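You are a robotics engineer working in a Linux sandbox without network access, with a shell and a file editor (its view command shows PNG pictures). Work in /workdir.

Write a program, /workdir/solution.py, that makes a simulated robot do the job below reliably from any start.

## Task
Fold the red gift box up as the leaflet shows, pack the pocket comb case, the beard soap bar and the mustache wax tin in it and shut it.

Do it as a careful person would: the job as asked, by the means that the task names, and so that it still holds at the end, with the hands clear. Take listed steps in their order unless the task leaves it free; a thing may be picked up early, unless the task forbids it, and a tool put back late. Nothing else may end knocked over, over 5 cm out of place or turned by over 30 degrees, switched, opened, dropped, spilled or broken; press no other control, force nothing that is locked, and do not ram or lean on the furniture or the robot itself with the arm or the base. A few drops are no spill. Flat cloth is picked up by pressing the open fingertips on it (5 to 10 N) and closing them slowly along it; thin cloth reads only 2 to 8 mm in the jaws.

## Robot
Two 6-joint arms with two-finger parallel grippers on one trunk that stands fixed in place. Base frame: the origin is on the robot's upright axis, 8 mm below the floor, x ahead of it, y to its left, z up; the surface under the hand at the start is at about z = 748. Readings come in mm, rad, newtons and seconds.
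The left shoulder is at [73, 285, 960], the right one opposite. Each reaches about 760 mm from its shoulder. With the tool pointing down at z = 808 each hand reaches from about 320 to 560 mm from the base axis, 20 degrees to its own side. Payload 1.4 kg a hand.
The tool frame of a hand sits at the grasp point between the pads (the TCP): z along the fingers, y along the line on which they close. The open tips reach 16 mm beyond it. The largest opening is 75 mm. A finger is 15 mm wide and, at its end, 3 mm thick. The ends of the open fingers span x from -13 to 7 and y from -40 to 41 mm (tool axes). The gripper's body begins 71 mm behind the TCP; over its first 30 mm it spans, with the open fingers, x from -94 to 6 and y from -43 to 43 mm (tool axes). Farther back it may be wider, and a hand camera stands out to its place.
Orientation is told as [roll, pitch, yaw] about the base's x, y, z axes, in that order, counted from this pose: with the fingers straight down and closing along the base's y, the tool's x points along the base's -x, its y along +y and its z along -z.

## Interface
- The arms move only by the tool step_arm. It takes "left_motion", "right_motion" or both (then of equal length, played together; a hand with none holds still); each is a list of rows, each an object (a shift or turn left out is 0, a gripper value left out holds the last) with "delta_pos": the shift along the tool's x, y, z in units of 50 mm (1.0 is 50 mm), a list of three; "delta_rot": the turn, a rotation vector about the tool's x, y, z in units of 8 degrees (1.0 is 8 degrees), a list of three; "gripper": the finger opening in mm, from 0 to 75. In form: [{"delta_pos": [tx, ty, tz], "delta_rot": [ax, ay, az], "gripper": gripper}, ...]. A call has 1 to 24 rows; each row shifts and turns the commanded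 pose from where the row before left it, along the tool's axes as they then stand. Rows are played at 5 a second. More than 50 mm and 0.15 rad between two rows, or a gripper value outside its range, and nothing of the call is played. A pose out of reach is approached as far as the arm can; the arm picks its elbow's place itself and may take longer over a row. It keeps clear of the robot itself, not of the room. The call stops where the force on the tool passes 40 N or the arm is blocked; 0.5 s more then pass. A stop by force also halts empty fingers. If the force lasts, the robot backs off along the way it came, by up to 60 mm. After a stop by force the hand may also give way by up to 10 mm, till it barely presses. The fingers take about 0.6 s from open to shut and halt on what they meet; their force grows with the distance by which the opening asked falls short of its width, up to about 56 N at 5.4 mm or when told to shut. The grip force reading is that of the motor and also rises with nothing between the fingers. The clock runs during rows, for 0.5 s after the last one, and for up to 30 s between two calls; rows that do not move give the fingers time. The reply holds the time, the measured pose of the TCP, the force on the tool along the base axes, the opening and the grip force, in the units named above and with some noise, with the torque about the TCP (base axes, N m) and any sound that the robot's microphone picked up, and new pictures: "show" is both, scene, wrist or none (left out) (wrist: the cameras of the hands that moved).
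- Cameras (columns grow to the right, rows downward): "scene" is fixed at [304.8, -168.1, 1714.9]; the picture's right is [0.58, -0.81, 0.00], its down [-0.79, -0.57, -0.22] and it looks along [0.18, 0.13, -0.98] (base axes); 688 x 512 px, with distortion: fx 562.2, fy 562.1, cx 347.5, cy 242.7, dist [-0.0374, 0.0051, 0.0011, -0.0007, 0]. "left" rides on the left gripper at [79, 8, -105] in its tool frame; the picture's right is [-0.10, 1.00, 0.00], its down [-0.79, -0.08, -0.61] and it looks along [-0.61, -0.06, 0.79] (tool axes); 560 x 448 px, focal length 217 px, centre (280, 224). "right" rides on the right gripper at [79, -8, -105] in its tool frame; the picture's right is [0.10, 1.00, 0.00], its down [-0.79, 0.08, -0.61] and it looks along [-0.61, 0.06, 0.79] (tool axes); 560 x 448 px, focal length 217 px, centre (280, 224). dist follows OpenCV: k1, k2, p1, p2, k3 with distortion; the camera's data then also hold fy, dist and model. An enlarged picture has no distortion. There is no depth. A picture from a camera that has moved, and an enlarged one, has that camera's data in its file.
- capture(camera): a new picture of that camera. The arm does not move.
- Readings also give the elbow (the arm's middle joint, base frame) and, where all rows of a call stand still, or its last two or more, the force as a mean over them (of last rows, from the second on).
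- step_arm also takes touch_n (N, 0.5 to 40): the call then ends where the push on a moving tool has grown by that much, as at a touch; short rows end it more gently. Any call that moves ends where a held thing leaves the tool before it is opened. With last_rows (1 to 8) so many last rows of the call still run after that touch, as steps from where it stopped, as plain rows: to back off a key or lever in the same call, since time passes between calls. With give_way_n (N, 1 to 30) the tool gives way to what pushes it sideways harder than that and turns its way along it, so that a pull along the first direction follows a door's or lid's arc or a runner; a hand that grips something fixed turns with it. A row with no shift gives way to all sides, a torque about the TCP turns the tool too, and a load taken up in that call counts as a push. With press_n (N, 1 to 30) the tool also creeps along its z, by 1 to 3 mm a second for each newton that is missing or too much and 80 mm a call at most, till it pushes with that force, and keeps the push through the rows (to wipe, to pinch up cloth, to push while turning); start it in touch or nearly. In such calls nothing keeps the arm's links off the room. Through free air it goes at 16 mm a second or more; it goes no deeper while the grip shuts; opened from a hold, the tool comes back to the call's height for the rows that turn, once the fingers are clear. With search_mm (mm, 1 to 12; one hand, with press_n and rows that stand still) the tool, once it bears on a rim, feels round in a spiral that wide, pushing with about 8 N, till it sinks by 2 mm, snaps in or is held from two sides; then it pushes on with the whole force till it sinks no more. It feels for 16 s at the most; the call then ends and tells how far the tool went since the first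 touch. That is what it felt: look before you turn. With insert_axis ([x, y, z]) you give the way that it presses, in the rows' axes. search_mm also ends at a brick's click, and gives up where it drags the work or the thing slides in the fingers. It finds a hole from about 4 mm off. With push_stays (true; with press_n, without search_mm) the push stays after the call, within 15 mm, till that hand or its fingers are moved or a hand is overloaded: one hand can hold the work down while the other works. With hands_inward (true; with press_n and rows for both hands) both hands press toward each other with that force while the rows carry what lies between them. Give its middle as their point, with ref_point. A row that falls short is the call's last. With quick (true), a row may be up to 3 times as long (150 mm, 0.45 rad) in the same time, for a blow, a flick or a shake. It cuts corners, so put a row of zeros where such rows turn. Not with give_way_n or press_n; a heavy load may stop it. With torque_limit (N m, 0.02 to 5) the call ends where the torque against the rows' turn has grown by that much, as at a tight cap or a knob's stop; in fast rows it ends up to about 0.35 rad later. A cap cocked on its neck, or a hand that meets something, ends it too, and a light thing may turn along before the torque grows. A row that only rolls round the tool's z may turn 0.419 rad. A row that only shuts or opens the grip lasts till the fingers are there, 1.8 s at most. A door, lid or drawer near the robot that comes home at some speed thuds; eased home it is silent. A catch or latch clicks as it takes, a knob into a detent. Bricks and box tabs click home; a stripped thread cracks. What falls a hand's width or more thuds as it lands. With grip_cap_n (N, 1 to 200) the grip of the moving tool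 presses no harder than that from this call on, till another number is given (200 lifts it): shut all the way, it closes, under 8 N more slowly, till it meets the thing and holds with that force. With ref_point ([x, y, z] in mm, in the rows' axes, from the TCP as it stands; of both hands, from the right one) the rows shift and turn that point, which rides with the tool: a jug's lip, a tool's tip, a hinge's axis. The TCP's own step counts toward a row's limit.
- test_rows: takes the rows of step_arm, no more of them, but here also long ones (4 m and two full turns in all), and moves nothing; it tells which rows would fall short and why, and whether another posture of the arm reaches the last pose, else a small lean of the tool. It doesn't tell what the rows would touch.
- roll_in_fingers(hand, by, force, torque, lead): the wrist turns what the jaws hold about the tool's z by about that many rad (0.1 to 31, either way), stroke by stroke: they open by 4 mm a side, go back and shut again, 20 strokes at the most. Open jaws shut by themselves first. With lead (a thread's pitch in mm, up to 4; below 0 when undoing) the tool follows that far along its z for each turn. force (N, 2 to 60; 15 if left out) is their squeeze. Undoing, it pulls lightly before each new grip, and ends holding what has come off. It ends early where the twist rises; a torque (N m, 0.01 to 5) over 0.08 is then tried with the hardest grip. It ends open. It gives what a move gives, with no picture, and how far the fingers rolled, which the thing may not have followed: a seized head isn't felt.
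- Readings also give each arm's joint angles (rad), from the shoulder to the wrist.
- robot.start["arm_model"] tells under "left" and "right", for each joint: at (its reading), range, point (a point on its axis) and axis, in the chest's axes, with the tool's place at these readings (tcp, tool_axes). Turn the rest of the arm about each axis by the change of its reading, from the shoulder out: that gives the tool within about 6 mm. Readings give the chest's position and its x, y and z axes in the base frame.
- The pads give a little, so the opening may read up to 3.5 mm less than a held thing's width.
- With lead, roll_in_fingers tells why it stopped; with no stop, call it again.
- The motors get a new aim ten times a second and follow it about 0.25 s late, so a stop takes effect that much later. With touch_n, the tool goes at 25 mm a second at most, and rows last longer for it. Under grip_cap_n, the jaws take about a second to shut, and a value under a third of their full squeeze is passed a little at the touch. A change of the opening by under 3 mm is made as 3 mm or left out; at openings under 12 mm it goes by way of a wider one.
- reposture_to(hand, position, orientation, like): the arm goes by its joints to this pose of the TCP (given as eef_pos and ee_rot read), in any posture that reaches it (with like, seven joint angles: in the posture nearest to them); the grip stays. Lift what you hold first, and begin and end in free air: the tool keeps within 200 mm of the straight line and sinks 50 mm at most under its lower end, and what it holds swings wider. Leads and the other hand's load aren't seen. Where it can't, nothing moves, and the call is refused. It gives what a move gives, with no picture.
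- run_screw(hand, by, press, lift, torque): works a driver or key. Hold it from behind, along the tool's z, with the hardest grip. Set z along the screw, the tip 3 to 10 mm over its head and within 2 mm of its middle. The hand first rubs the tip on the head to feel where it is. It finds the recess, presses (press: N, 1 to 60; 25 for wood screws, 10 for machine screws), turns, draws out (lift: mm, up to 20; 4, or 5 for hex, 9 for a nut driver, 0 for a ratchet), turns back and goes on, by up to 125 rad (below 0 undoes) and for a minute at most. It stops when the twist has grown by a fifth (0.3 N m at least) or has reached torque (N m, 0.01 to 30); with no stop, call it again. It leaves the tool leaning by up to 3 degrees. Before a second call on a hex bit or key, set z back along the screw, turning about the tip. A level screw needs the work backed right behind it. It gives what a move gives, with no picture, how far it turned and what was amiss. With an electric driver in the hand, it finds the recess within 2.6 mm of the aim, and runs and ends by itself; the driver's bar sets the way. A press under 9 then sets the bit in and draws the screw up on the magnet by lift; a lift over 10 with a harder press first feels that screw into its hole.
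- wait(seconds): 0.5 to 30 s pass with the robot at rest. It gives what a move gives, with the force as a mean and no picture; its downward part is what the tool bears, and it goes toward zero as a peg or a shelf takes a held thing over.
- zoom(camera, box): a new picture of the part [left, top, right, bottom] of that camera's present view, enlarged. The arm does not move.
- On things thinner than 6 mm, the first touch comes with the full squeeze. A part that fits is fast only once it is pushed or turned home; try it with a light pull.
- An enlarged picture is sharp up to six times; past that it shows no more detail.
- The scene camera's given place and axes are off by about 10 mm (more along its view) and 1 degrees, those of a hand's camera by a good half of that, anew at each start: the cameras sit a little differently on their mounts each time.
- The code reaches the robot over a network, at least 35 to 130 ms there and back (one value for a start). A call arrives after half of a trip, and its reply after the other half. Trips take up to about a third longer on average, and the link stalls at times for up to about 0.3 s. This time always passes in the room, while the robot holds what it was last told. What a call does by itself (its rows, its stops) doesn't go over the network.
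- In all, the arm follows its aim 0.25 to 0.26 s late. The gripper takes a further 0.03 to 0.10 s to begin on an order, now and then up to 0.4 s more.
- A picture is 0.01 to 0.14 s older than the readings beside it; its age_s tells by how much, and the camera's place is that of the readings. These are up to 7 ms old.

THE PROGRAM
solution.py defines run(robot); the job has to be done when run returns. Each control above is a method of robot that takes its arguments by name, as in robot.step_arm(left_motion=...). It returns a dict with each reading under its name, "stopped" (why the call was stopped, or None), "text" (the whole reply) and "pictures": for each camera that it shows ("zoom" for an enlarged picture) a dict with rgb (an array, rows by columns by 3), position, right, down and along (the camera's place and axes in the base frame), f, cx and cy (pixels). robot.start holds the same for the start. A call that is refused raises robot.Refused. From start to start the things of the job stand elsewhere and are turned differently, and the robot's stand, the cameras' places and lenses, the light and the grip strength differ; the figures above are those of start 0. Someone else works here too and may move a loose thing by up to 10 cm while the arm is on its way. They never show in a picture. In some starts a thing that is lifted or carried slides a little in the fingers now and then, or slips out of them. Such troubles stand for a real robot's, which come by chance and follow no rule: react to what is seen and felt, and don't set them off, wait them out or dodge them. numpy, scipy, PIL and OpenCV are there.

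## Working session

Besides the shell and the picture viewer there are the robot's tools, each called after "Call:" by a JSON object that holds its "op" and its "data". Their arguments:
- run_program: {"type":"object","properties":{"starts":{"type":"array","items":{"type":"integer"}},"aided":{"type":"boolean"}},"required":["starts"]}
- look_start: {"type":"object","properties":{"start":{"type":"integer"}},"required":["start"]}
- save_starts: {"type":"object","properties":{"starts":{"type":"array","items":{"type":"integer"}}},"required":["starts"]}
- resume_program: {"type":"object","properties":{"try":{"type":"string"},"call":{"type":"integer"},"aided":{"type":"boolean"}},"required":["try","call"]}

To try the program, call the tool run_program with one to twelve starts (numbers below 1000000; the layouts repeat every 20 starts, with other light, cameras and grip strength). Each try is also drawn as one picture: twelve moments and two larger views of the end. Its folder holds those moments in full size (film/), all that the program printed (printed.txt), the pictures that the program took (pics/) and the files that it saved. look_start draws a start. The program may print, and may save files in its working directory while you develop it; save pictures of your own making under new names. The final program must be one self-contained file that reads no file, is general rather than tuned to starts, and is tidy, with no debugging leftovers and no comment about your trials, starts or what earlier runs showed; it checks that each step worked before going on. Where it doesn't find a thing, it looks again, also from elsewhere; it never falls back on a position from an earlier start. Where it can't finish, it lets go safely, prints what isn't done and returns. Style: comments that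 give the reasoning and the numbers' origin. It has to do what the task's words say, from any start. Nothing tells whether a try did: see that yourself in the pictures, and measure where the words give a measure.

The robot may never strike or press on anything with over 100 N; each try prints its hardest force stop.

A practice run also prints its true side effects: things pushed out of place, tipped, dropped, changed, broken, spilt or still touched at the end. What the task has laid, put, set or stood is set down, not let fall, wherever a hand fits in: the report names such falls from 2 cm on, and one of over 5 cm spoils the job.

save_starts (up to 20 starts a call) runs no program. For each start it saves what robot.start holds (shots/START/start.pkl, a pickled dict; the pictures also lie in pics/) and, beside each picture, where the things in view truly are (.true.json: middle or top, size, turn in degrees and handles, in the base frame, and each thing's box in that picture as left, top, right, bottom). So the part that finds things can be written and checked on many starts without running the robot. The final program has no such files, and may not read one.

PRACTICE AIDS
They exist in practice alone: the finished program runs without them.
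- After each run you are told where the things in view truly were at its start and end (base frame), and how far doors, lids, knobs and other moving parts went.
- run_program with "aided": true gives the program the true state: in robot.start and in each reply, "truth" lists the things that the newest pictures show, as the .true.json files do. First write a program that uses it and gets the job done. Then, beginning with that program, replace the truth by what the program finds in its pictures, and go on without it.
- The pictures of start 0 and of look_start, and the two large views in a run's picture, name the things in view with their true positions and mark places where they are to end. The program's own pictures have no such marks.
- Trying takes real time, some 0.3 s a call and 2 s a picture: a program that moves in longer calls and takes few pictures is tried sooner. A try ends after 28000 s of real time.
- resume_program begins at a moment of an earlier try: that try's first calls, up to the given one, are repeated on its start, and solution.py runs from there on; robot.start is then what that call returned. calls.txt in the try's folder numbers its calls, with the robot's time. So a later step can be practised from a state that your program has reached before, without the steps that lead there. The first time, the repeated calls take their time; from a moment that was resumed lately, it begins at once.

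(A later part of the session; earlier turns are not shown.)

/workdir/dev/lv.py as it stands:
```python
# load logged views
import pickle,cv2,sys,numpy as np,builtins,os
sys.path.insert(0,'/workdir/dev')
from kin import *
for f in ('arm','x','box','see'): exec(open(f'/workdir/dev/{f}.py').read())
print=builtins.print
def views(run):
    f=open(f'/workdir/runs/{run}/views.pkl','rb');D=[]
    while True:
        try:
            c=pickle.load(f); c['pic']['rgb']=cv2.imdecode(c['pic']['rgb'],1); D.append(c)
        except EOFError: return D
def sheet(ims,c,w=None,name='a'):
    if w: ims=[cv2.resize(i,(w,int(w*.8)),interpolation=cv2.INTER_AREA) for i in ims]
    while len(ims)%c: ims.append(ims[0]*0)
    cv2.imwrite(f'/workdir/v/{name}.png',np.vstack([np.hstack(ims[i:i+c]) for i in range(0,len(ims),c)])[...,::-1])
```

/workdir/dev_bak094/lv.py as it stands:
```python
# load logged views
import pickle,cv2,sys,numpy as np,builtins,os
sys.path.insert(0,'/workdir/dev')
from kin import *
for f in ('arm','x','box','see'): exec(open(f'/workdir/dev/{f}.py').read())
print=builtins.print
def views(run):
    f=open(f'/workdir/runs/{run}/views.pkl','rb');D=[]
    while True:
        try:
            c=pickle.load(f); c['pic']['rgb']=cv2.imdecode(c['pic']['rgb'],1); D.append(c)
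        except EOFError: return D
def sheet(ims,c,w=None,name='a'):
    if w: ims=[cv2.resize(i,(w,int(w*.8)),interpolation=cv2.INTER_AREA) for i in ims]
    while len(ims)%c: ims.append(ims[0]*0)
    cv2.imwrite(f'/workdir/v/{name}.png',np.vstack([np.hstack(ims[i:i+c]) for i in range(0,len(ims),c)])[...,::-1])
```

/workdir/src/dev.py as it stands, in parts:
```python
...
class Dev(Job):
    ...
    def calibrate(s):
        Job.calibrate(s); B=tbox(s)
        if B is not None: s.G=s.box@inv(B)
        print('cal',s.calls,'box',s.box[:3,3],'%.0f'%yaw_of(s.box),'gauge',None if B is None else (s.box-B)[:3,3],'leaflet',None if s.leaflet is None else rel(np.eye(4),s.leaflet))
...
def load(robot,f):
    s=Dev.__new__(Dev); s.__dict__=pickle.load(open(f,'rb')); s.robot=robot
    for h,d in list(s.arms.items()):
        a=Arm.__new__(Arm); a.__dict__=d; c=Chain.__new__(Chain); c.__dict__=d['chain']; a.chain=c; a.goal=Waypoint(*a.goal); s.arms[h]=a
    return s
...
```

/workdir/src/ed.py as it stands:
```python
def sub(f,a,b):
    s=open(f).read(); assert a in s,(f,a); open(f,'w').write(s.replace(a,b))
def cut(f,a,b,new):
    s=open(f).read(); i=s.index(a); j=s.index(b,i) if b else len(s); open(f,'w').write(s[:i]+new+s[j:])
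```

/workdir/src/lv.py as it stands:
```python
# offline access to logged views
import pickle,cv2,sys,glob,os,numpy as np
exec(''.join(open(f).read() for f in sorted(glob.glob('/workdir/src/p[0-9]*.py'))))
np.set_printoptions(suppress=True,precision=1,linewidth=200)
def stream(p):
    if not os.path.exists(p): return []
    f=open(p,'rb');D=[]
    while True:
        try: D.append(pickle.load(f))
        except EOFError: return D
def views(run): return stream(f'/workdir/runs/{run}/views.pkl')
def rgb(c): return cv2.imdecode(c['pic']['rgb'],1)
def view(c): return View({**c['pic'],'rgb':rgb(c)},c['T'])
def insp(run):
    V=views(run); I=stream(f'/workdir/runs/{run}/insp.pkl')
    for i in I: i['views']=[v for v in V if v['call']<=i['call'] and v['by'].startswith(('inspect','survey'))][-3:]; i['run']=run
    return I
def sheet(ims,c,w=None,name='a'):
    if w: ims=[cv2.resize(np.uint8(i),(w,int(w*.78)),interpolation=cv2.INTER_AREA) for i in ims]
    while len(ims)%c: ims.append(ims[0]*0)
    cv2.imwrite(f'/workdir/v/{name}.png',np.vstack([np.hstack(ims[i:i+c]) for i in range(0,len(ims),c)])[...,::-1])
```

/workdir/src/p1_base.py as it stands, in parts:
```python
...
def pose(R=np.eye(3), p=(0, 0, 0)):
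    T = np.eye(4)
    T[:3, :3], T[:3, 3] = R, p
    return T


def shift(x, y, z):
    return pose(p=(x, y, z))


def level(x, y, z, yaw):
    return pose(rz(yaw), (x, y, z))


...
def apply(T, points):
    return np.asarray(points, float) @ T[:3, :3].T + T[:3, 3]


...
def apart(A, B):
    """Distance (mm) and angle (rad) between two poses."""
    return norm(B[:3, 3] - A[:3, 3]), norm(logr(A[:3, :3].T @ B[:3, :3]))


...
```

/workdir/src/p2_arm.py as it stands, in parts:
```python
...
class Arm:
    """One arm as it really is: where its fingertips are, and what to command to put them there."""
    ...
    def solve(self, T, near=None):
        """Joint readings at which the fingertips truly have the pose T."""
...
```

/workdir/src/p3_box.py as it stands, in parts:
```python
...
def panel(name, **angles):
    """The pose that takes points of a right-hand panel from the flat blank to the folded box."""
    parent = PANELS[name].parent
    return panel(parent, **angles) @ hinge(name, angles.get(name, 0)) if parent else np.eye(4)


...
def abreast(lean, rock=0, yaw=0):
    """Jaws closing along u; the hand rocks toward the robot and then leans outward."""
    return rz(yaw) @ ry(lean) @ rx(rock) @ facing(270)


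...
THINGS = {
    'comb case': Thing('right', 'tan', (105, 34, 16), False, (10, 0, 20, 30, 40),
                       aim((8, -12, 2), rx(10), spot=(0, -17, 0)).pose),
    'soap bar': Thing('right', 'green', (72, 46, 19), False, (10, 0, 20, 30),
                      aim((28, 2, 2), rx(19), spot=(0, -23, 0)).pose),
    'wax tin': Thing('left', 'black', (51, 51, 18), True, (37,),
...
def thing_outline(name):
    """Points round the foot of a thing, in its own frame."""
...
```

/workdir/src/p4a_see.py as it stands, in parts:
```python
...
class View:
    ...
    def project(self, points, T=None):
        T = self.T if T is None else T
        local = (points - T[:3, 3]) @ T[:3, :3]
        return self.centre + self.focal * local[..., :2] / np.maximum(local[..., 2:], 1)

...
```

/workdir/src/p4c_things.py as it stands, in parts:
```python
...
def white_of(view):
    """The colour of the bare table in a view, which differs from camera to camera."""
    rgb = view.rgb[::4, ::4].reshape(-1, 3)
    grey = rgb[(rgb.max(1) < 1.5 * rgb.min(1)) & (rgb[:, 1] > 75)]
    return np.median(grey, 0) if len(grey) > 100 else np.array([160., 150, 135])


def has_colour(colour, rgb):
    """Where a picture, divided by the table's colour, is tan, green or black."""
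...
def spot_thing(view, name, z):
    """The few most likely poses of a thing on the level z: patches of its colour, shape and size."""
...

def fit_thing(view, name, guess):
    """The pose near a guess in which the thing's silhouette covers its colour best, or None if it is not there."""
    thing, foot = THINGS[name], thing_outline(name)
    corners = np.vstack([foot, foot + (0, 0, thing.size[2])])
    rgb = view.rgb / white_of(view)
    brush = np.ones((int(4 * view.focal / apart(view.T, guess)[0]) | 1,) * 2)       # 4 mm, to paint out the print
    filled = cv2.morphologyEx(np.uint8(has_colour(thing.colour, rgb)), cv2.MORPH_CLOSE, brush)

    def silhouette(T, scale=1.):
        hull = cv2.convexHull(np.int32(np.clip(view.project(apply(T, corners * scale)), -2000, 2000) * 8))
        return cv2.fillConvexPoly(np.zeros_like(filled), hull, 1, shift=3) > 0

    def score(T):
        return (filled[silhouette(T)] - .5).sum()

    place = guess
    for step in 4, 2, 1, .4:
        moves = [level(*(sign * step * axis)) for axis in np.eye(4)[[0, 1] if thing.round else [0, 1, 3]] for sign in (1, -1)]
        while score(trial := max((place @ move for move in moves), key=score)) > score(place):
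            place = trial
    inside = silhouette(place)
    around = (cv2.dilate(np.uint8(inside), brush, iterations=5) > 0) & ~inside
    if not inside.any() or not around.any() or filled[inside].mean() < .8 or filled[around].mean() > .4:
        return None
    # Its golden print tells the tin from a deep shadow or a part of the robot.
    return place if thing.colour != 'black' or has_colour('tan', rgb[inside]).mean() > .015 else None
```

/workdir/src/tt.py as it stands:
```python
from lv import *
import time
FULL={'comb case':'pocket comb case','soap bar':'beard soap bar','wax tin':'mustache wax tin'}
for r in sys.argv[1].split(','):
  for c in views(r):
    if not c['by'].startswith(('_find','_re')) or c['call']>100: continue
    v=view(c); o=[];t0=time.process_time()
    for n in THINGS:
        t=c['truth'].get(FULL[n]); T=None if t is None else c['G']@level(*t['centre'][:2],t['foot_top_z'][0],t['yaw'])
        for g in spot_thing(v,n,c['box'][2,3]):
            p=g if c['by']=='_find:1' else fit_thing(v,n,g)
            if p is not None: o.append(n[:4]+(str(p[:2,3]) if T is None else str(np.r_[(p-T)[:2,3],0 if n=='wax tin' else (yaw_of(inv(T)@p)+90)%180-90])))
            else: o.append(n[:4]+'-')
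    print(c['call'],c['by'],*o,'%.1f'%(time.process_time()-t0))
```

Call:
{"op": "run_program", "data": {"starts": [2,7,0,11,3], "aided": true}}

```text
start 2: the program ran to its end; ended at 248 s after 161 calls; force stops 0; side effects: none; picture: runs/097_start2/film.png
truly, at the start (base frame, mm): red gift box middle [294.0, -11.0, 740.0], turned -96.0 degrees; pocket comb case middle [451.0, -274.0, 747.0], turned 103.0 degrees; red gift box inside top [298.0, -12.0, 741.0], turned -96.0 degrees; beard soap bar middle [376.0, -442.0, 749.0], turned -41.0 degrees; mustache wax tin middle [416.0, 338.0, 748.0], turned 178.0 degrees; red gift box front wall middle [210.0, -2.0, 740.0], turned to 0.0 degrees (shut 90.0, open 0.0); red gift box left outer wall middle [306.0, 106.0, 740.0], turned to -0.0 degrees (shut 90.0, open 0.0); red gift box left front ear middle [223.0, 107.0, 740.0], turned to -0.0 degrees (shut 90.0, open 0.0); red gift box left wall top middle [310.0, 137.0, 740.0], turned to 0.0 degrees (shut 90.0, open 0.0); red gift box right wall top middle [279.0, -159.0, 740.0], turned to 0.0 degrees (shut 90.0, open 0.0); red gift box right inner wall middle [276.0, -190.0, 740.0], turned to 0.0 degrees (shut 90.0, open 0.0); red gift box back wall middle [379.0, -20.0, 740.0], turned to -0.0 degrees (shut 90.0, open 0.0); red gift box right outer wall middle [282.0, -128.0, 740.0], turned to -0.0 degrees (shut 90.0, open 0.0); red gift box left back ear middle [389.0, 90.0, 740.0], turned to 0.0 degrees (shut 90.0, open 0.0); red gift box left inner wall middle [313.0, 167.0, 740.0], turned to 0.0 degrees (shut 90.0, open 0.0); red gift box right back ear middle [366.0, -130.0, 740.0], turned to 0.0 degrees (shut 90.0, open 0.0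)
truly, at the end (base frame, mm): red gift box middle [350.0, 4.0, 740.0], turned -91.0 degrees; pocket comb case middle [444.0, -359.0, 747.0], turned 164.0 degrees; red gift box inside top [354.0, 4.0, 741.0], turned -91.0 degrees; mustache wax tin middle [416.0, 338.0, 748.0], turned 178.0 degrees; red gift box right inner wall middle [346.0, -175.0, 740.0], turned to 0.0 degrees (shut 90.0, open 0.0); red gift box left inner wall middle [353.0, 184.0, 740.0], turned to 0.1 degrees (shut 90.0, open 0.0); red gift box right wall top middle [347.0, -145.0, 740.0], turned to -0.0 degrees (shut 90.0, open 0.0); red gift box left wall top middle [352.0, 153.0, 740.0], turned to -0.0 degrees (shut 90.0, open 0.0); red gift box left outer wall middle [352.0, 122.0, 740.0], turned to 0.0 degrees (shut 90.0, open 0.0); red gift box right outer wall middle [347.0, -113.0, 740.0], turned to 0.0 degrees (shut 90.0, open 0.0); red gift box left front ear middle [268.0, 116.0, 740.0], turned to 0.0 degrees (shut 90.0, open 0.0); red gift box right front ear middle [264.0, -105.0, 740.0], turned to 0.0 degrees (shut 90.0, open 0.0); red gift box right back ear middle [431.0, -108.0, 740.0], turned to 0.0 degrees (shut 90.0, open 0.0); red gift box left back ear middle [435.0, 113.0, 740.0], turned to 0.0 degrees (shut 90.0, open 0.0); red gift box left lid wing middle [522.0, 100.0, 751.0], turned to 29.1 degrees (shut 90.0, open 0.0); red gift box right lid wing middle [518.0, -101.0, 740.0], turned to 0.1 degrees (shut 90.0, open 0.0)
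truly, parts that move: red gift box front wall turns from 90 (shut) to 0 (open) degrees: 0 at the start, 0 to 0 on the way, 0 at the end; red gift box left outer wall turns from 90 (shut) to 0 (open) degrees: -0 at the start, -0 to -0 on the way, 0 at the end; red gift box left front ear turns from 90 (shut) to 0 (open) degrees: -0 at the start, -0 to -0 on the way, 0 at the end; red gift box left wall top turns from 90 (shut) to 0 (open) degrees: 0 at the start, 0 to 0 on the way, -0 at the end; red gift box right wall top turns from 90 (shut) to 0 (open) degrees: 0 at the start, 0 to 0 on the way, -0 at the end; red gift box right inner wall turns from 90 (shut) to 0 (open) degrees: 0 at the start, 0 to 0 on the way, 0 at the end; red gift box back wall turns from 90 (shut) to 0 (open) degrees: -0 at the start, -0 to -0 on the way, -0 at the end; red gift box right outer wall turns from 90 (shut) to 0 (open) degrees: -0 at the start, -0 to -0 on the way, 0 at the end

start 7: the program ran to its end; ended at 398 s after 268 calls; force stops 0; side effects: none; picture: runs/097_start7/film.png
truly, at the start (base frame, mm): red gift box middle [339.0, 69.0, 748.0], turned -112.0 degrees; pocket comb case middle [513.0, -251.0, 755.0], turned -8.0 degrees; red gift box inside top [342.0, 67.0, 749.0], turned -112.0 degrees; beard soap bar middle [342.0, -277.0, 756.0], turned -62.0 degrees; mustache wax tin middle [469.0, 218.0, 757.0], turned -138.0 degrees; red gift box front wall middle [260.0, 101.0, 748.0], turned to -0.0 degrees (shut 90.0, open 0.0); red gift box left front ear middle [304.0, 203.0, 748.0], turned to -0.0 degrees (shut 90.0, open 0.0); red gift box left outer wall middle [383.0, 177.0, 748.0], turned to -0.0 degrees (shut 90.0,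 open 0.0); red gift box left wall top middle [395.0, 206.0, 748.0], turned to 0.0 degrees (shut 90.0, open 0.0); red gift box back wall middle [417.0, 36.0, 748.0], turned to 0.0 degrees (shut 90.0, open 0.0); red gift box left inner wall middle [407.0, 235.0, 748.0], turned to 0.0 degrees (shut 90.0, open 0.0); red gift box left back ear middle [458.0, 139.0, 748.0], turned to 0.0 degrees (shut 90.0, open 0.0); red gift box right front ear middle [219.0, -2.0, 748.0], turned to -0.0 degrees (shut 90.0, open 0.0); red gift box right outer wall middle [294.0, -40.0, 748.0], turned to -0.0 degrees (shut 90.0, open 0.0); red gift box right wall top middle [282.0, -69.0, 748.0], turned to -0.0 degrees (shut 90.0, open 0.0); red gift box right back ear middle [374.0, -65.0, 748.0], turned to 0.0 degrees (shut 90.0, open 0.0)
truly, at the end (base frame, mm): red gift box middle [341.0, -2.0, 748.0], turned -90.0 degrees; pocket comb case middle [522.0, -381.0, 755.0], turned -68.0 degrees; red gift box inside top [345.0, -2.0, 749.0], turned -90.0 degrees; beard soap bar middle [423.0, -360.0, 756.0], turned -62.0 degrees; mustache wax tin middle [418.0, 360.0, 756.0], turned -108.0 degrees; red gift box right inner wall middle [340.0, -182.0, 748.0], turned to 0.1 degrees (shut 90.0, open 0.0); red gift box left inner wall middle [342.0, 177.0, 748.0], turned to 0.1 degrees (shut 90.0, open 0.0); red gift box right wall top middle [341.0, -151.0, 748.0], turned to -0.1 degrees (shut 90.0, open 0.0); red gift box left wall top middle [342.0, 146.0, 748.0], turned to -0.1 degrees (shut 90.0, open 0.0); red gift box right outer wall middle [341.0, -120.0, 748.0], turned to 0.0 degrees (shut 90.0, open 0.0); red gift box left outer wall middle [342.0, 115.0, 748.0], turned to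 0.0 degrees (shut 90.0, open 0.0); red gift box left front ear middle [258.0, 108.0, 748.0], turned to 0.0 degrees (shut 90.0, open 0.0); red gift box right front ear middle [257.0, -113.0, 748.0], turned to 0.0 degrees (shut 90.0, open 0.0); red gift box right back ear middle [424.0, -113.0, 748.0], turned to 0.0 degrees (shut 90.0, open 0.0); red gift box left back ear middle [425.0, 108.0, 748.0], turned to 0.0 degrees (shut 90.0, open 0.0); red gift box right lid wing middle [511.0, -103.0, 757.0], turned to 23.9 degrees (shut 90.0, open 0.0)
truly, parts that move: red gift box front wall turns from 90 (shut) to 0 (open) degrees: -0 at the start, -0 to -0 on the way, 0 at the end; red gift box left front ear turns from 90 (shut) to 0 (open) degrees: -0 at the start, -0 to -0 on the way, 0 at the end; red gift box left outer wall turns from 90 (shut) to 0 (open) degrees: -0 at the start, -0 to -0 on the way, 0 at the end; red gift box left wall top turns from 90 (shut) to 0 (open) degrees: 0 at the start, -0.1 to 0 on the way, -0.1 at the end; red gift box back wall turns from 90 (shut) to 0 (open) degrees: 0 at the start, 0 to 0 on the way, 0 at the end; red gift box left inner wall turns from 90 (shut) to 0 (open) degrees: 0 at the start, 0 to 0.1 on the way, 0.1 at the end; red gift box left back ear turns from 90 (shut) to 0 (open) degrees: 0 at the start, 0 to 0 on the way, 0 at the end; red gift box right front ear turns from 90 (shut) to 0 (open) degrees: -0 at the start, -0 to -0 on the way, 0 at the end

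start 0: the program ran to its end; ended at 73 s after 53 calls; force stops 0; side effects: none; picture: runs/097_start0/film.png
truly, at the start (base frame, mm): red gift box middle [396.0, -114.0, 749.0], turned -63.0 degrees; pocket comb case middle [626.0, -272.0, 756.0], turned -112.0 degrees; red gift box inside top [400.0, -112.0, 750.0], turned -63.0 degrees; beard soap bar middle [349.0, -385.0, 757.0], turned 56.0 degrees; mustache wax tin middle [573.0, 156.0, 757.0], turned 122.0 degrees; red gift box left wall top middle [330.0, 19.0, 749.0], turned to 0.0 degrees (shut 90.0, open 0.0); red gift box left inner wall middle [316.0, 47.0, 749.0], turned to 0.0 degrees (shut 90.0, open 0.0); red gift box left front ear middle [272.0, -52.0, 749.0], turned to -0.0 degrees (shut 90.0, open 0.0); red gift box left outer wall middle [344.0, -9.0, 749.0], turned to -0.0 degrees (shut 90.0, open 0.0); red gift box left back ear middle [421.0, 22.0, 749.0], turned to 0.0 degrees (shut 90.0, open 0.0); red gift box front wall middle [320.0, -152.0, 749.0], turned to 0.0 degrees (shut 90.0, open 0.0); red gift box right front ear middle [371.0, -250.0, 749.0], turned to -0.0 degrees (shut 90.0, open 0.0); red gift box back wall middle [472.0, -76.0, 749.0], turned to -0.0 degrees (shut 90.0, open 0.0); red gift box right outer wall middle [448.0, -219.0, 749.0], turned to -0.0 degrees (shut 90.0, open 0.0); red gift box left lid wing middle [503.0, 53.0, 749.0], turned to 0.0 degrees (shut 90.0, open 0.0); red gift box right wall top middle [462.0, -247.0, 749.0], turned to 0.0 degrees (shut 90.0, open 0.0)
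truly, at the end (base frame, mm): red gift box middle [396.0, -114.0, 749.0], turned -63.0 degrees; pocket comb case middle [626.0, -272.0, 756.0], turned -112.0 degrees; red gift box inside top [400.0, -112.0, 750.0], turned -63.0 degrees; beard soap bar middle [349.0, -385.0, 757.0], turned 56.0 degrees; mustache wax tin middle [573.0, 156.0, 757.0], turned 122.0 degrees; red gift box right front ear middle [371.0, -250.0, 749.0], turned to -0.0 degrees (shut 90.0, open 0.0); red gift box right inner wall middle [476.0, -274.0, 749.0], turned to 0.0 degrees (shut 90.0, open 0.0); red gift box right wall top middle [462.0, -247.0, 749.0], turned to 0.0 degrees (shut 90.0, open 0.0); red gift box right outer wall middle [448.0, -219.0, 749.0], turned to -0.0 degrees (shut 90.0, open 0.0); red gift box front wall middle [320.0, -152.0, 749.0], turned to 0.0 degrees (shut 90.0, open 0.0); red gift box right back ear middle [520.0, -175.0, 749.0], turned to 0.0 degrees (shut 90.0, open 0.0); red gift box back wall middle [472.0, -76.0, 749.0], turned to -0.0 degrees (shut 90.0, open 0.0); red gift box left front ear middle [272.0, -52.0, 749.0], turned to -0.0 degrees (shut 90.0, open 0.0); red gift box right lid wing middle [594.0, -129.0, 749.0], turned to 0.0 degrees (shut 90.0, open 0.0); red gift box left outer wall middle [344.0, -9.0, 749.0], turned to -0.0 degrees (shut 90.0, open 0.0); red gift box lid middle [547.0, -38.0, 749.0], turned to -0.0 degrees (shut 90.0, open 0.0)
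truly, parts that move: red gift box left wall top turns from 90 (shut) to 0 (open) degrees: 0 at the start, 0 to 0 on the way, 0 at the end; red gift box left inner wall turns from 90 (shut) to 0 (open) degrees: 0 at the start, 0 to 0 on the way, 0 at the end; red gift box left front ear turns from 90 (shut) to 0 (open) degrees: -0 at the start, -0 to -0 on the way, -0 at the end; red gift box left outer wall turns from 90 (shut) to 0 (open) degrees: -0 at the start, -0 to -0 on the way, -0 at the end; red gift box left back ear turns from 90 (shut) to 0 (open) degrees: 0 at the start, 0 to 0 on the way, 0 at the end; red gift box front wall turns from 90 (shut) to 0 (open) degrees: 0 at the start, 0 to 0 on the way, 0 at the end; red gift box right front ear turns from 90 (shut) to 0 (open) degrees: -0 at the start, -0 to -0 on the way, -0 at the end; red gift box back wall turns from 90 (shut) to 0 (open) degrees: -0 at the start, -0 to -0 on the way, -0 at the end

start 11: the program ran to its end; ended at 84 s after 59 calls; force stops 0; side effects: none; picture: runs/097_start11/film.png
truly, at the start (base frame, mm): red gift box middle [309.0, -145.0, 735.0], turned -131.0 degrees; pocket comb case middle [465.0, -308.0, 744.0], turned -64.0 degrees; red gift box inside top [312.0, -147.0, 736.0], turned -131.0 degrees; beard soap bar middle [317.0, -315.0, 746.0], turned 86.0 degrees; mustache wax tin middle [392.0, 194.0, 743.0], turned 111.0 degrees; red gift box right back ear middle [299.0, -283.0, 735.0], turned to -0.0 degrees (shut 90.0, open 0.0); red gift box left front ear middle [319.0, -7.0, 735.0], turned to -0.0 degrees (shut 90.0, open 0.0); red gift box right outer wall middle [232.0, -233.0, 735.0], turned to 0.0 degrees (shut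 90.0, open 0.0); red gift box right wall top middle [211.0, -257.0, 735.0], turned to 0.0 degrees (shut 90.0, open 0.0); red gift box right inner wall middle [191.0, -280.0, 735.0], turned to 0.0 degrees (shut 90.0, open 0.0); red gift box front wall middle [245.0, -89.0, 735.0], turned to 0.0 degrees (shut 90.0, open 0.0); red gift box right lid wing middle [371.0, -333.0, 735.0], turned to -0.0 degrees (shut 90.0, open 0.0); red gift box back wall middle [373.0, -200.0, 735.0], turned to -0.0 degrees (shut 90.0, open 0.0); red gift box left outer wall middle [386.0, -56.0, 735.0], turned to -0.0 degrees (shut 90.0, open 0.0); red gift box left wall top middle [407.0, -32.0, 735.0], turned to -0.0 degrees (shut 90.0, open 0.0); red gift box right front ear middle [173.0, -173.0, 735.0], turned to 0.0 degrees (shut 90.0, open 0.0)
truly, at the end (base frame, mm): red gift box middle [309.0, -145.0, 735.0], turned -131.0 degrees; pocket comb case middle [465.0, -308.0, 744.0], turned -64.0 degrees; red gift box inside top [312.0, -147.0, 736.0], turned -131.0 degrees; beard soap bar middle [317.0, -315.0, 746.0], turned 86.0 degrees; mustache wax tin middle [392.0, 194.0, 743.0], turned 111.0 degrees; red gift box right inner wall middle [191.0, -280.0, 735.0], turned to 0.0 degrees (shut 90.0, open 0.0); red gift box right wall top middle [211.0, -257.0, 735.0], turned to 0.0 degrees (shut 90.0, open 0.0); red gift box right back ear middle [299.0, -283.0, 735.0], turned to -0.0 degrees (shut 90.0, open 0.0); red gift box right outer wall middle [232.0, -233.0, 735.0], turned to 0.0 degrees (shut 90.0, open 0.0); red gift box right lid wing middle [371.0, -333.0, 735.0], turned to -0.0 degrees (shut 90.0, open 0.0); red gift box right front ear middle [173.0, -173.0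, 735.0], turned to 0.0 degrees (shut 90.0, open 0.0); red gift box back wall middle [373.0, -200.0, 735.0], turned to -0.0 degrees (shut 90.0, open 0.0); red gift box lid middle [436.0, -255.0, 735.0], turned to 0.0 degrees (shut 90.0, open 0.0); red gift box front wall middle [245.0, -89.0, 735.0], turned to 0.0 degrees (shut 90.0, open 0.0); red gift box tuck flap middle [497.0, -308.0, 735.0], turned to -0.0 degrees (shut 90.0, open 0.0); red gift box left back ear middle [444.0, -116.0, 735.0], turned to 0.0 degrees (shut 90.0, open 0.0)
truly, parts that move: red gift box right back ear turns from 90 (shut) to 0 (open) degrees: -0 at the start, -0 to -0 on the way, -0 at the end; red gift box left front ear turns from 90 (shut) to 0 (open) degrees: -0 at the start, -0 to -0 on the way, -0 at the end; red gift box right outer wall turns from 90 (shut) to 0 (open) degrees: 0 at the start, 0 to 0 on the way, 0 at the end; red gift box right wall top turns from 90 (shut) to 0 (open) degrees: 0 at the start, 0 to 0 on the way, 0 at the end; red gift box right inner wall turns from 90 (shut) to 0 (open) degrees: 0 at the start, 0 to 0 on the way, 0 at the end; red gift box front wall turns from 90 (shut) to 0 (open) degrees: 0 at the start, 0 to 0 on the way, 0 at the end; red gift box right lid wing turns from 90 (shut) to 0 (open) degrees: -0 at the start, -0 to -0 on the way, -0 at the end; red gift box back wall turns from 90 (shut) to 0 (open) degrees: -0 at the start, -0 to -0 on the way, -0 at the end

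start 3: the program ran to its end; ended at 100 s after 78 calls; force stops 0; side effects: none; picture: runs/097_start3/film.png
truly, at the start (base frame, mm): red gift box middle [444.0, 45.0, 742.0], turned 85.0 degrees; pocket comb case middle [342.0, -272.0, 749.0], turned 20.0 degrees; red gift box inside top [440.0, 46.0, 743.0], turned 85.0 degrees; beard soap bar middle [234.0, -167.0, 751.0], turned -73.0 degrees; mustache wax tin middle [283.0, 230.0, 750.0], turned 34.0 degrees; red gift box right back ear middle [371.0, 163.0, 742.0], turned to 0.0 degrees (shut 90.0, open 0.0); red gift box right lid wing middle [283.0, 162.0, 742.0], turned to 0.0 degrees (shut 90.0, open 0.0); red gift box right outer wall middle [455.0, 162.0, 742.0], turned to -0.0 degrees (shut 90.0, open 0.0); red gift box right wall top middle [458.0, 193.0, 742.0], turned to 0.0 degrees (shut 90.0, open 0.0); red gift box right inner wall middle [460.0, 224.0, 742.0], turned to 0.0 degrees (shut 90.0, open 0.0); red gift box back wall middle [359.0, 53.0, 742.0], turned to -0.0 degrees (shut 90.0, open 0.0); red gift box lid middle [276.0, 61.0, 742.0], turned to -0.0 degrees (shut 90.0, open 0.0); red gift box right front ear middle [537.0, 148.0, 742.0], turned to -0.0 degrees (shut 90.0, open 0.0); red gift box tuck flap middle [195.0, 68.0, 742.0], turned to -0.0 degrees (shut 90.0, open 0.0); red gift box left back ear middle [351.0, -57.0, 742.0], turned to 0.0 degrees (shut 90.0, open 0.0); red gift box left lid wing middle [265.0, -41.0, 742.0], turned to 0.0 degrees (shut 90.0, open 0.0)
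truly, at the end (base frame, mm): red gift box middle [444.0, 45.0, 742.0], turned 85.0 degrees; pocket comb case middle [413.0, -358.0, 749.0], turned 20.0 degrees; red gift box inside top [440.0, 46.0, 743.0], turned 85.0 degrees; beard soap bar middle [234.0, -167.0, 751.0], turned -73.0 degrees; mustache wax tin middle [283.0, 230.0, 750.0], turned 34.0 degrees; red gift box left inner wall middle [428.0, -134.0, 742.0], turned to 0.0 degrees (shut 90.0, open 0.0); red gift box left wall top middle [430.0, -103.0, 742.0], turned to 0.0 degrees (shut 90.0, open 0.0); red gift box left outer wall middle [433.0, -72.0, 742.0], turned to -0.0 degrees (shut 90.0, open 0.0); red gift box left front ear middle [517.0, -73.0, 742.0], turned to -0.0 degrees (shut 90.0, open 0.0); red gift box left back ear middle [351.0, -57.0, 742.0], turned to 0.0 degrees (shut 90.0, open 0.0); red gift box left lid wing middle [265.0, -41.0, 742.0], turned to 0.0 degrees (shut 90.0, open 0.0); red gift box right lid wing middle [283.0, 162.0, 742.0], turned to 0.0 degrees (shut 90.0, open 0.0); red gift box front wall middle [528.0, 37.0, 742.0], turned to 0.0 degrees (shut 90.0, open 0.0); red gift box back wall middle [359.0, 53.0, 742.0], turned to -0.0 degrees (shut 90.0, open 0.0); red gift box right back ear middle [371.0, 163.0, 742.0], turned to 0.0 degrees (shut 90.0, open 0.0); red gift box right inner wall middle [460.0, 224.0, 742.0], turned to 0.0 degrees (shut 90.0, open 0.0)
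truly, parts that move: red gift box right back ear turns from 90 (shut) to 0 (open) degrees: 0 at the start, 0 to 0 on the way, 0 at the end; red gift box right lid wing turns from 90 (shut) to 0 (open) degrees: 0 at the start, 0 to 0 on the way, 0 at the end; red gift box right outer wall turns from 90 (shut) to 0 (open) degrees: -0 at the start, -0 to -0 on the way, -0 at the end; red gift box right wall top turns from 90 (shut) to 0 (open) degrees: 0 at the start, 0 to 0 on the way, 0 at the end; red gift box right inner wall turns from 90 (shut) to 0 (open) degrees: 0 at the start, 0 to 0 on the way, 0 at the end; red gift box back wall turns from 90 (shut) to 0 (open) degrees: -0 at the start, -0 to -0 on the way, -0 at the end; red gift box lid turns from 90 (shut) to 0 (open) degrees: -0 at the start, -0 to -0 on the way, -0 at the end; red gift box right front ear turns from 90 (shut) to 0 (open) degrees: -0 at the start, -0 to -0 on the way, -0 at the end
```

```bash
cd /workdir/runs; tail -n 70 097*/o.txt | grep -v '^--' | cut -c1-250
```

```text
==> 097_start0/o.txt <==
cal 36 box [ 391.4 -112.6  749.7] -64 gauge [-4.4  1.4  1.7] leaflet [704.5 -79.2 -99.3]
move the soap bar aside: the soap bar is no longer where it was
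FAILED 53 Trouble('the right hand cannot reach [ 315. -378.  925.]') ['clear_table:1805', 'until:1775', 'withdraw:1038', 'swing:1014', 'arc:275', 'solve:257']
real 73 s

==> 097_start11/o.txt <==
cal 36 box [ 308.1 -147.7  735.6] -131 gauge [-0.7 -3.2  1.6] leaflet [ 581.4 -163.4  -98. ]
move the soap bar aside: the soap bar is no longer where it was
FAILED 59 Trouble('the right hand cannot reach [ 315. -413.  911.]') ['clear_table:1805', 'until:1775', 'withdraw:1038', 'swing:1014', 'arc:275', 'solve:257']
real 82 s

==> 097_start2/o.txt <==
cal 36 box [285.9 -12.9 741.7] -96 gauge [-8.2 -1.9  2.7] leaflet [640.1 -86.3 -91.1]
76 put_aside c
93 drag
128 pop_wing l Lw=32
fold the back: the left hand cannot reach [521. 135. 804.]
139 raise_back l b=-4 Lw=30
fold the back: the left hand cannot reach [522. 137. 804.]
150 raise_back l b=-4 Lw=32
fold the back: the left hand cannot reach [523. 138. 804.]
161 raise_back l b=-4 Lw=30
FAILED 161 Failure('could not fold the back') ['lift_back_wall:1820', 'bend:1781', 'until:1769']
real 288 s

==> 097_start3/o.txt <==
cal 36 box [449.1  44.3 741. ] 85 gauge [ 5.1 -0.7  0. ] leaflet [582.2  73.6 -87.7]
FAILED 78 Trouble('the left hand cannot reach [264. -68. 993.]') ['clear_table:1805', 'until:1775', 'withdraw:1037', 'leave:1030', 'go:1945', 'go:1006', 'line:268', 'solve:257']
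real 101 s

==> 097_start7/o.txt <==
cal 36 box [335.6  68.  748.5] -113 gauge [-3.2 -0.6  1.5] leaflet [662.5  84.9 -96.1]
75 put_aside s
100 put_aside c
move the wax tin aside: the wax tin is no longer where it was
117 put_aside w
move the wax tin aside: the wax tin is no longer where it was
129 put_aside w
159 put_aside w
176 drag mv[-12   0  -2]
188 drag
221 pop_wing r Rw=26
fold the back: the right hand cannot reach [ 515. -130.  788.]
235 raise_back r b=-4 Rw=26
fold the back: the right hand cannot reach [ 515. -131.  788.]
250 raise_back r b=-4 Rw=26
fold the back: the right hand cannot reach [ 516. -132.  788.]
268 raise_back r b=-4 Rw=26
FAILED 268 Failure('could not fold the back') ['lift_back_wall:1820', 'bend:1781', 'until:1769']
real 445 s
```

```bash
cd /workdir/src && python3 - <<'E'
from lv import *
ims=[]
for r,n,k in (('097_start0','soap bar',0),('097_start11','soap bar',0),('097_start7','wax tin',2)):
    c=[v for v in views(r) if v['by'].startswith('pick')][k]; v=view(c); x=v.rgb/white_of(v)
    print(r,white_of(v)); ims+= [rgb(c),np.uint8(np.dstack([has_colour(q,x) for q in ('tan','green','black')]))*255]
sheet(ims,6,280)
for r,h in(('097_start7','right'),('097_start2','left')):
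    d=pickle.load(open(f'/workdir/runs/{r}/calibrate.pkl','rb')); print(np.degrees(d['arms'][h]['offsets']),np.degrees(d['arms'][h]['chain']['limits']).T)
E
grep -E "raise_back" ../runs/097_start7/trace.txt | head -3; python3 dry.py "[(1,335),(1,345),(1,355)]"
```

```text
097_start0 [157.7 135.4 114.2]
097_start11 [156.8 139.9 120.6]
097_start7 [116.1 103.9  92.7]
[-0.8  0.2  0.2 -2.9 -1.8  1. ] [[-148.  -88.    2.  -88.    2. -118.]
 [ 173.  118.  175.   88.  178.  118.]]
[-0.7  0.5 -0.  -1.9 -2.7  1.3] [[-148.  -88.    2.  -88.    2. -118.]
 [ 173.  118.  175.   88.  178.  118.]]
228 raise_back:9 R[134.  178.4  63.2] g30 F[ 0 -1  1] 
235 raise_back r b=-4 Rw=26
243 raise_back:9 R[135.4 177.8  60.8] g30 F[ 0 -1  0] 
1 raise_back r x335 ahead282[232 329  86] wide218 body73 joint(2, 'enter:2<raise_back:9', (4)) 
1 raise_back r x345 ahead162[345 252 164] wide218 body83  the right hand cannot reach [ 525. -139.  802.]['raise_back:', 'enter:']
1 raise_back r x355 ahead162[344 252 165] wide218 body93 joint(2, 'swing:1<enter:1<raise_back:9', (4)) the right hand cannot reach [ 535. -139.  802.]['raise_back:', 'enter:']
```

View /workdir/v/a.png

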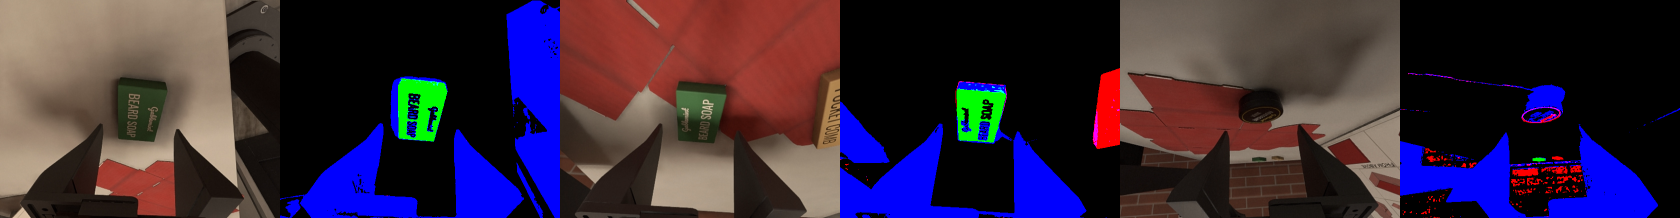

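```bash
cd /workdir/src && python3 - <<'E'
from ed import *
cut('p4c_things.py','def fit_thing(',None,'''def fit_thing(view, name, guess):
    """The pose near a guess in which the thing's top has its colour and its silhouette covers most of that
    colour, or None if it is not there.  Its sides may be too dark to tell."""
    thing, foot = THINGS[name], thing_outline(name)
    top = foot + (0, 0, thing.size[2])
    whole, rgb = np.vstack([foot, top]), view.rgb / white_of(view)
    brush = np.ones((int(7 * view.focal / apart(view.T, guess)[0]) | 1,) * 2)       # 7 mm, to paint out the print
    coloured = cv2.morphologyEx(np.uint8(has_colour(thing.colour, rgb)), cv2.MORPH_CLOSE, brush) > 0
    # Its golden print tells the tin from a deep shadow or a part of the robot.
    gold = has_colour('tan', rgb) & coloured & (thing.colour == 'black')

    def cover(T, points):
        hull = cv2.convexHull(np.int32(np.clip(view.project(apply(T, points)), -2000, 2000) * 8))
        return cv2.fillConvexPoly(np.zeros(gold.shape, np.uint8), hull, 1, shift=3) > 0

    def score(T):
        face = cover(T, top)
        return coloured[cover(T, whole)].sum() - 2 * (~coloured[face]).sum() + 4 * gold[face].sum()

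    place = guess
    for step in 4, 2, 1, .4:
        moves = [level(*(sign * step * axis)) for axis in np.eye(4)[[0, 1] if thing.round else [0, 1, 3]] for sign in (1, -1)]
        while score(trial := max((place @ move for move in moves), key=score)) > score(place):
            place = trial
    face, inside = cover(place, top), cover(place, whole)
    around = (cv2.dilate(np.uint8(inside), brush, iterations=3) > 0) & ~inside
    if not face.any() or not around.any() or coloured[face].mean() < .75 or coloured[around].mean() > .45:
        return None
    return place if thing.colour != 'black' or gold[face].mean() > .015 else None


''')
sub('tt.py',"startswith(('_find','_re')) or c['call']>100","startswith(('pick','find:5'))")
sub('tt.py',"        for g in spot_thing(v,n,c['box'][2,3]):","        for g in ([T@shift(2,2,0)] if T is not None and norm(v.project(T[:3,3])-v.rgb.shape[1::-1]*np.array(.5))<70 else []):")
E
python3 tt.py 097_start0,097_start11,097_start7,097_start3,097_start2 | cut -d' ' -f2- | awk '!s[$2 $3]++' | paste - - - | tr -s ' '
python3 - <<'E'
from lv import *
S=pickle.load(open('/workdir/shots/2/start.pkl','rb')); a=Arm('right',S)
for x in (265,300,350):
  for yaw in (-22,-12,-2,8):
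    o=[]
    for back,wing,out in ((0,38,75),(0,38,26),(0,30,26),(20,30,26),(42,17,80),(60,15,26),(76,15,26)):
        try: q=a.solve(level(x,0,740,-90)@panel('wing',back=back,wing=wing)@pose(abreast(90,0,yaw),(80+out,180,1))); m=np.degrees(np.abs(q[:,None]-a.chain.limits).min(1)); o.append('%d/%d'%(m.min(),m.argmin()+1))
        except Trouble: o.append('--')
    print(x,yaw,*o)
E
```

```text
find:5 comb[-2.6 1.7 0. ] 0.1	find:5 soap[0.6 3.7 0. ] 0.0	find:5 wax [-1.8 -2.8 0. ] 0.0
pick:12 soap[-0.9 -0.6 1. ] 0.0	find:5 comb[-1.8 1.4 0. ] 0.0	find:5 soap[-0.3 1.1 2. ] 0.1
find:5 wax [-1.5 -3.4 0. ] 0.0	find:5 soap- 0.1	pick:12 soap[0.9 0.9 0.4] 0.0
find:5 comb[0.5 3. 1. ] 0.0	find:5 soap[1.9 2.8 0. ] 0.0	find:5 wax [-1.3 -0.6 0. ] 0.0
pick:12 soap[ 2.1 3.3 -1. ] 0.0	find:5 soap[1.6 3.5 0. ] 0.0	pick:12 comb[0.4 2.6 0. ] 0.0
find:5 comb[0.6 4.1 1. ] 0.0	pick:12 wax [-1. 1.8 0. ] 0.0	pick:12 wax [0.8 2.1 0. ] 0.0
pick:12 wax [-0.1 3.1 0. ] 0.0	find:5 comb[1.2 2.6 0.6] 0.0	find:5 soap[1.9 2. 0.6] 0.0
find:5 0.0	pick:12 comb[ 0.1 -0.4 0.6] 0.0	find:5 comb[-2.4 1.5 1. ] 0.0
find:5 soap[-1.4 3.9 0.8] 0.0	find:5 wax [-1.1 -4. 0. ] 0.0	find:5 comb[-2.2 2.4 0.6] 0.0
pick:12 comb[-0.9 3.9 0.4] 0.0	find:5 comb[-2. 2.6 -0.4] 0.0	
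265 -22 42/5 45/5 38/5 22/4 -- -- --
265 -12 37/5 40/5 32/5 34/5 9/4 -- --
265 -2 35/5 36/5 28/5 30/5 11/5 14/4 1/4
265 8 32/4 35/5 27/5 29/5 15/5 17/5 19/5
300 -22 42/5 45/5 37/5 29/4 -- -- --
300 -12 37/5 40/5 31/5 33/5 12/5 -- --
300 -2 35/5 36/5 28/5 30/5 11/5 15/5 1/4
300 8 23/4 33/4 27/5 29/5 15/5 17/5 18/5
350 -22 41/5 44/5 37/5 38/4 1/4 -- --
350 -12 37/5 39/5 31/5 33/5 13/5 1/4 --
350 -2 35/5 36/5 28/5 30/5 11/5 15/5 4/4
350 8 -- -- -- 29/5 15/5 16/5 18/5
```

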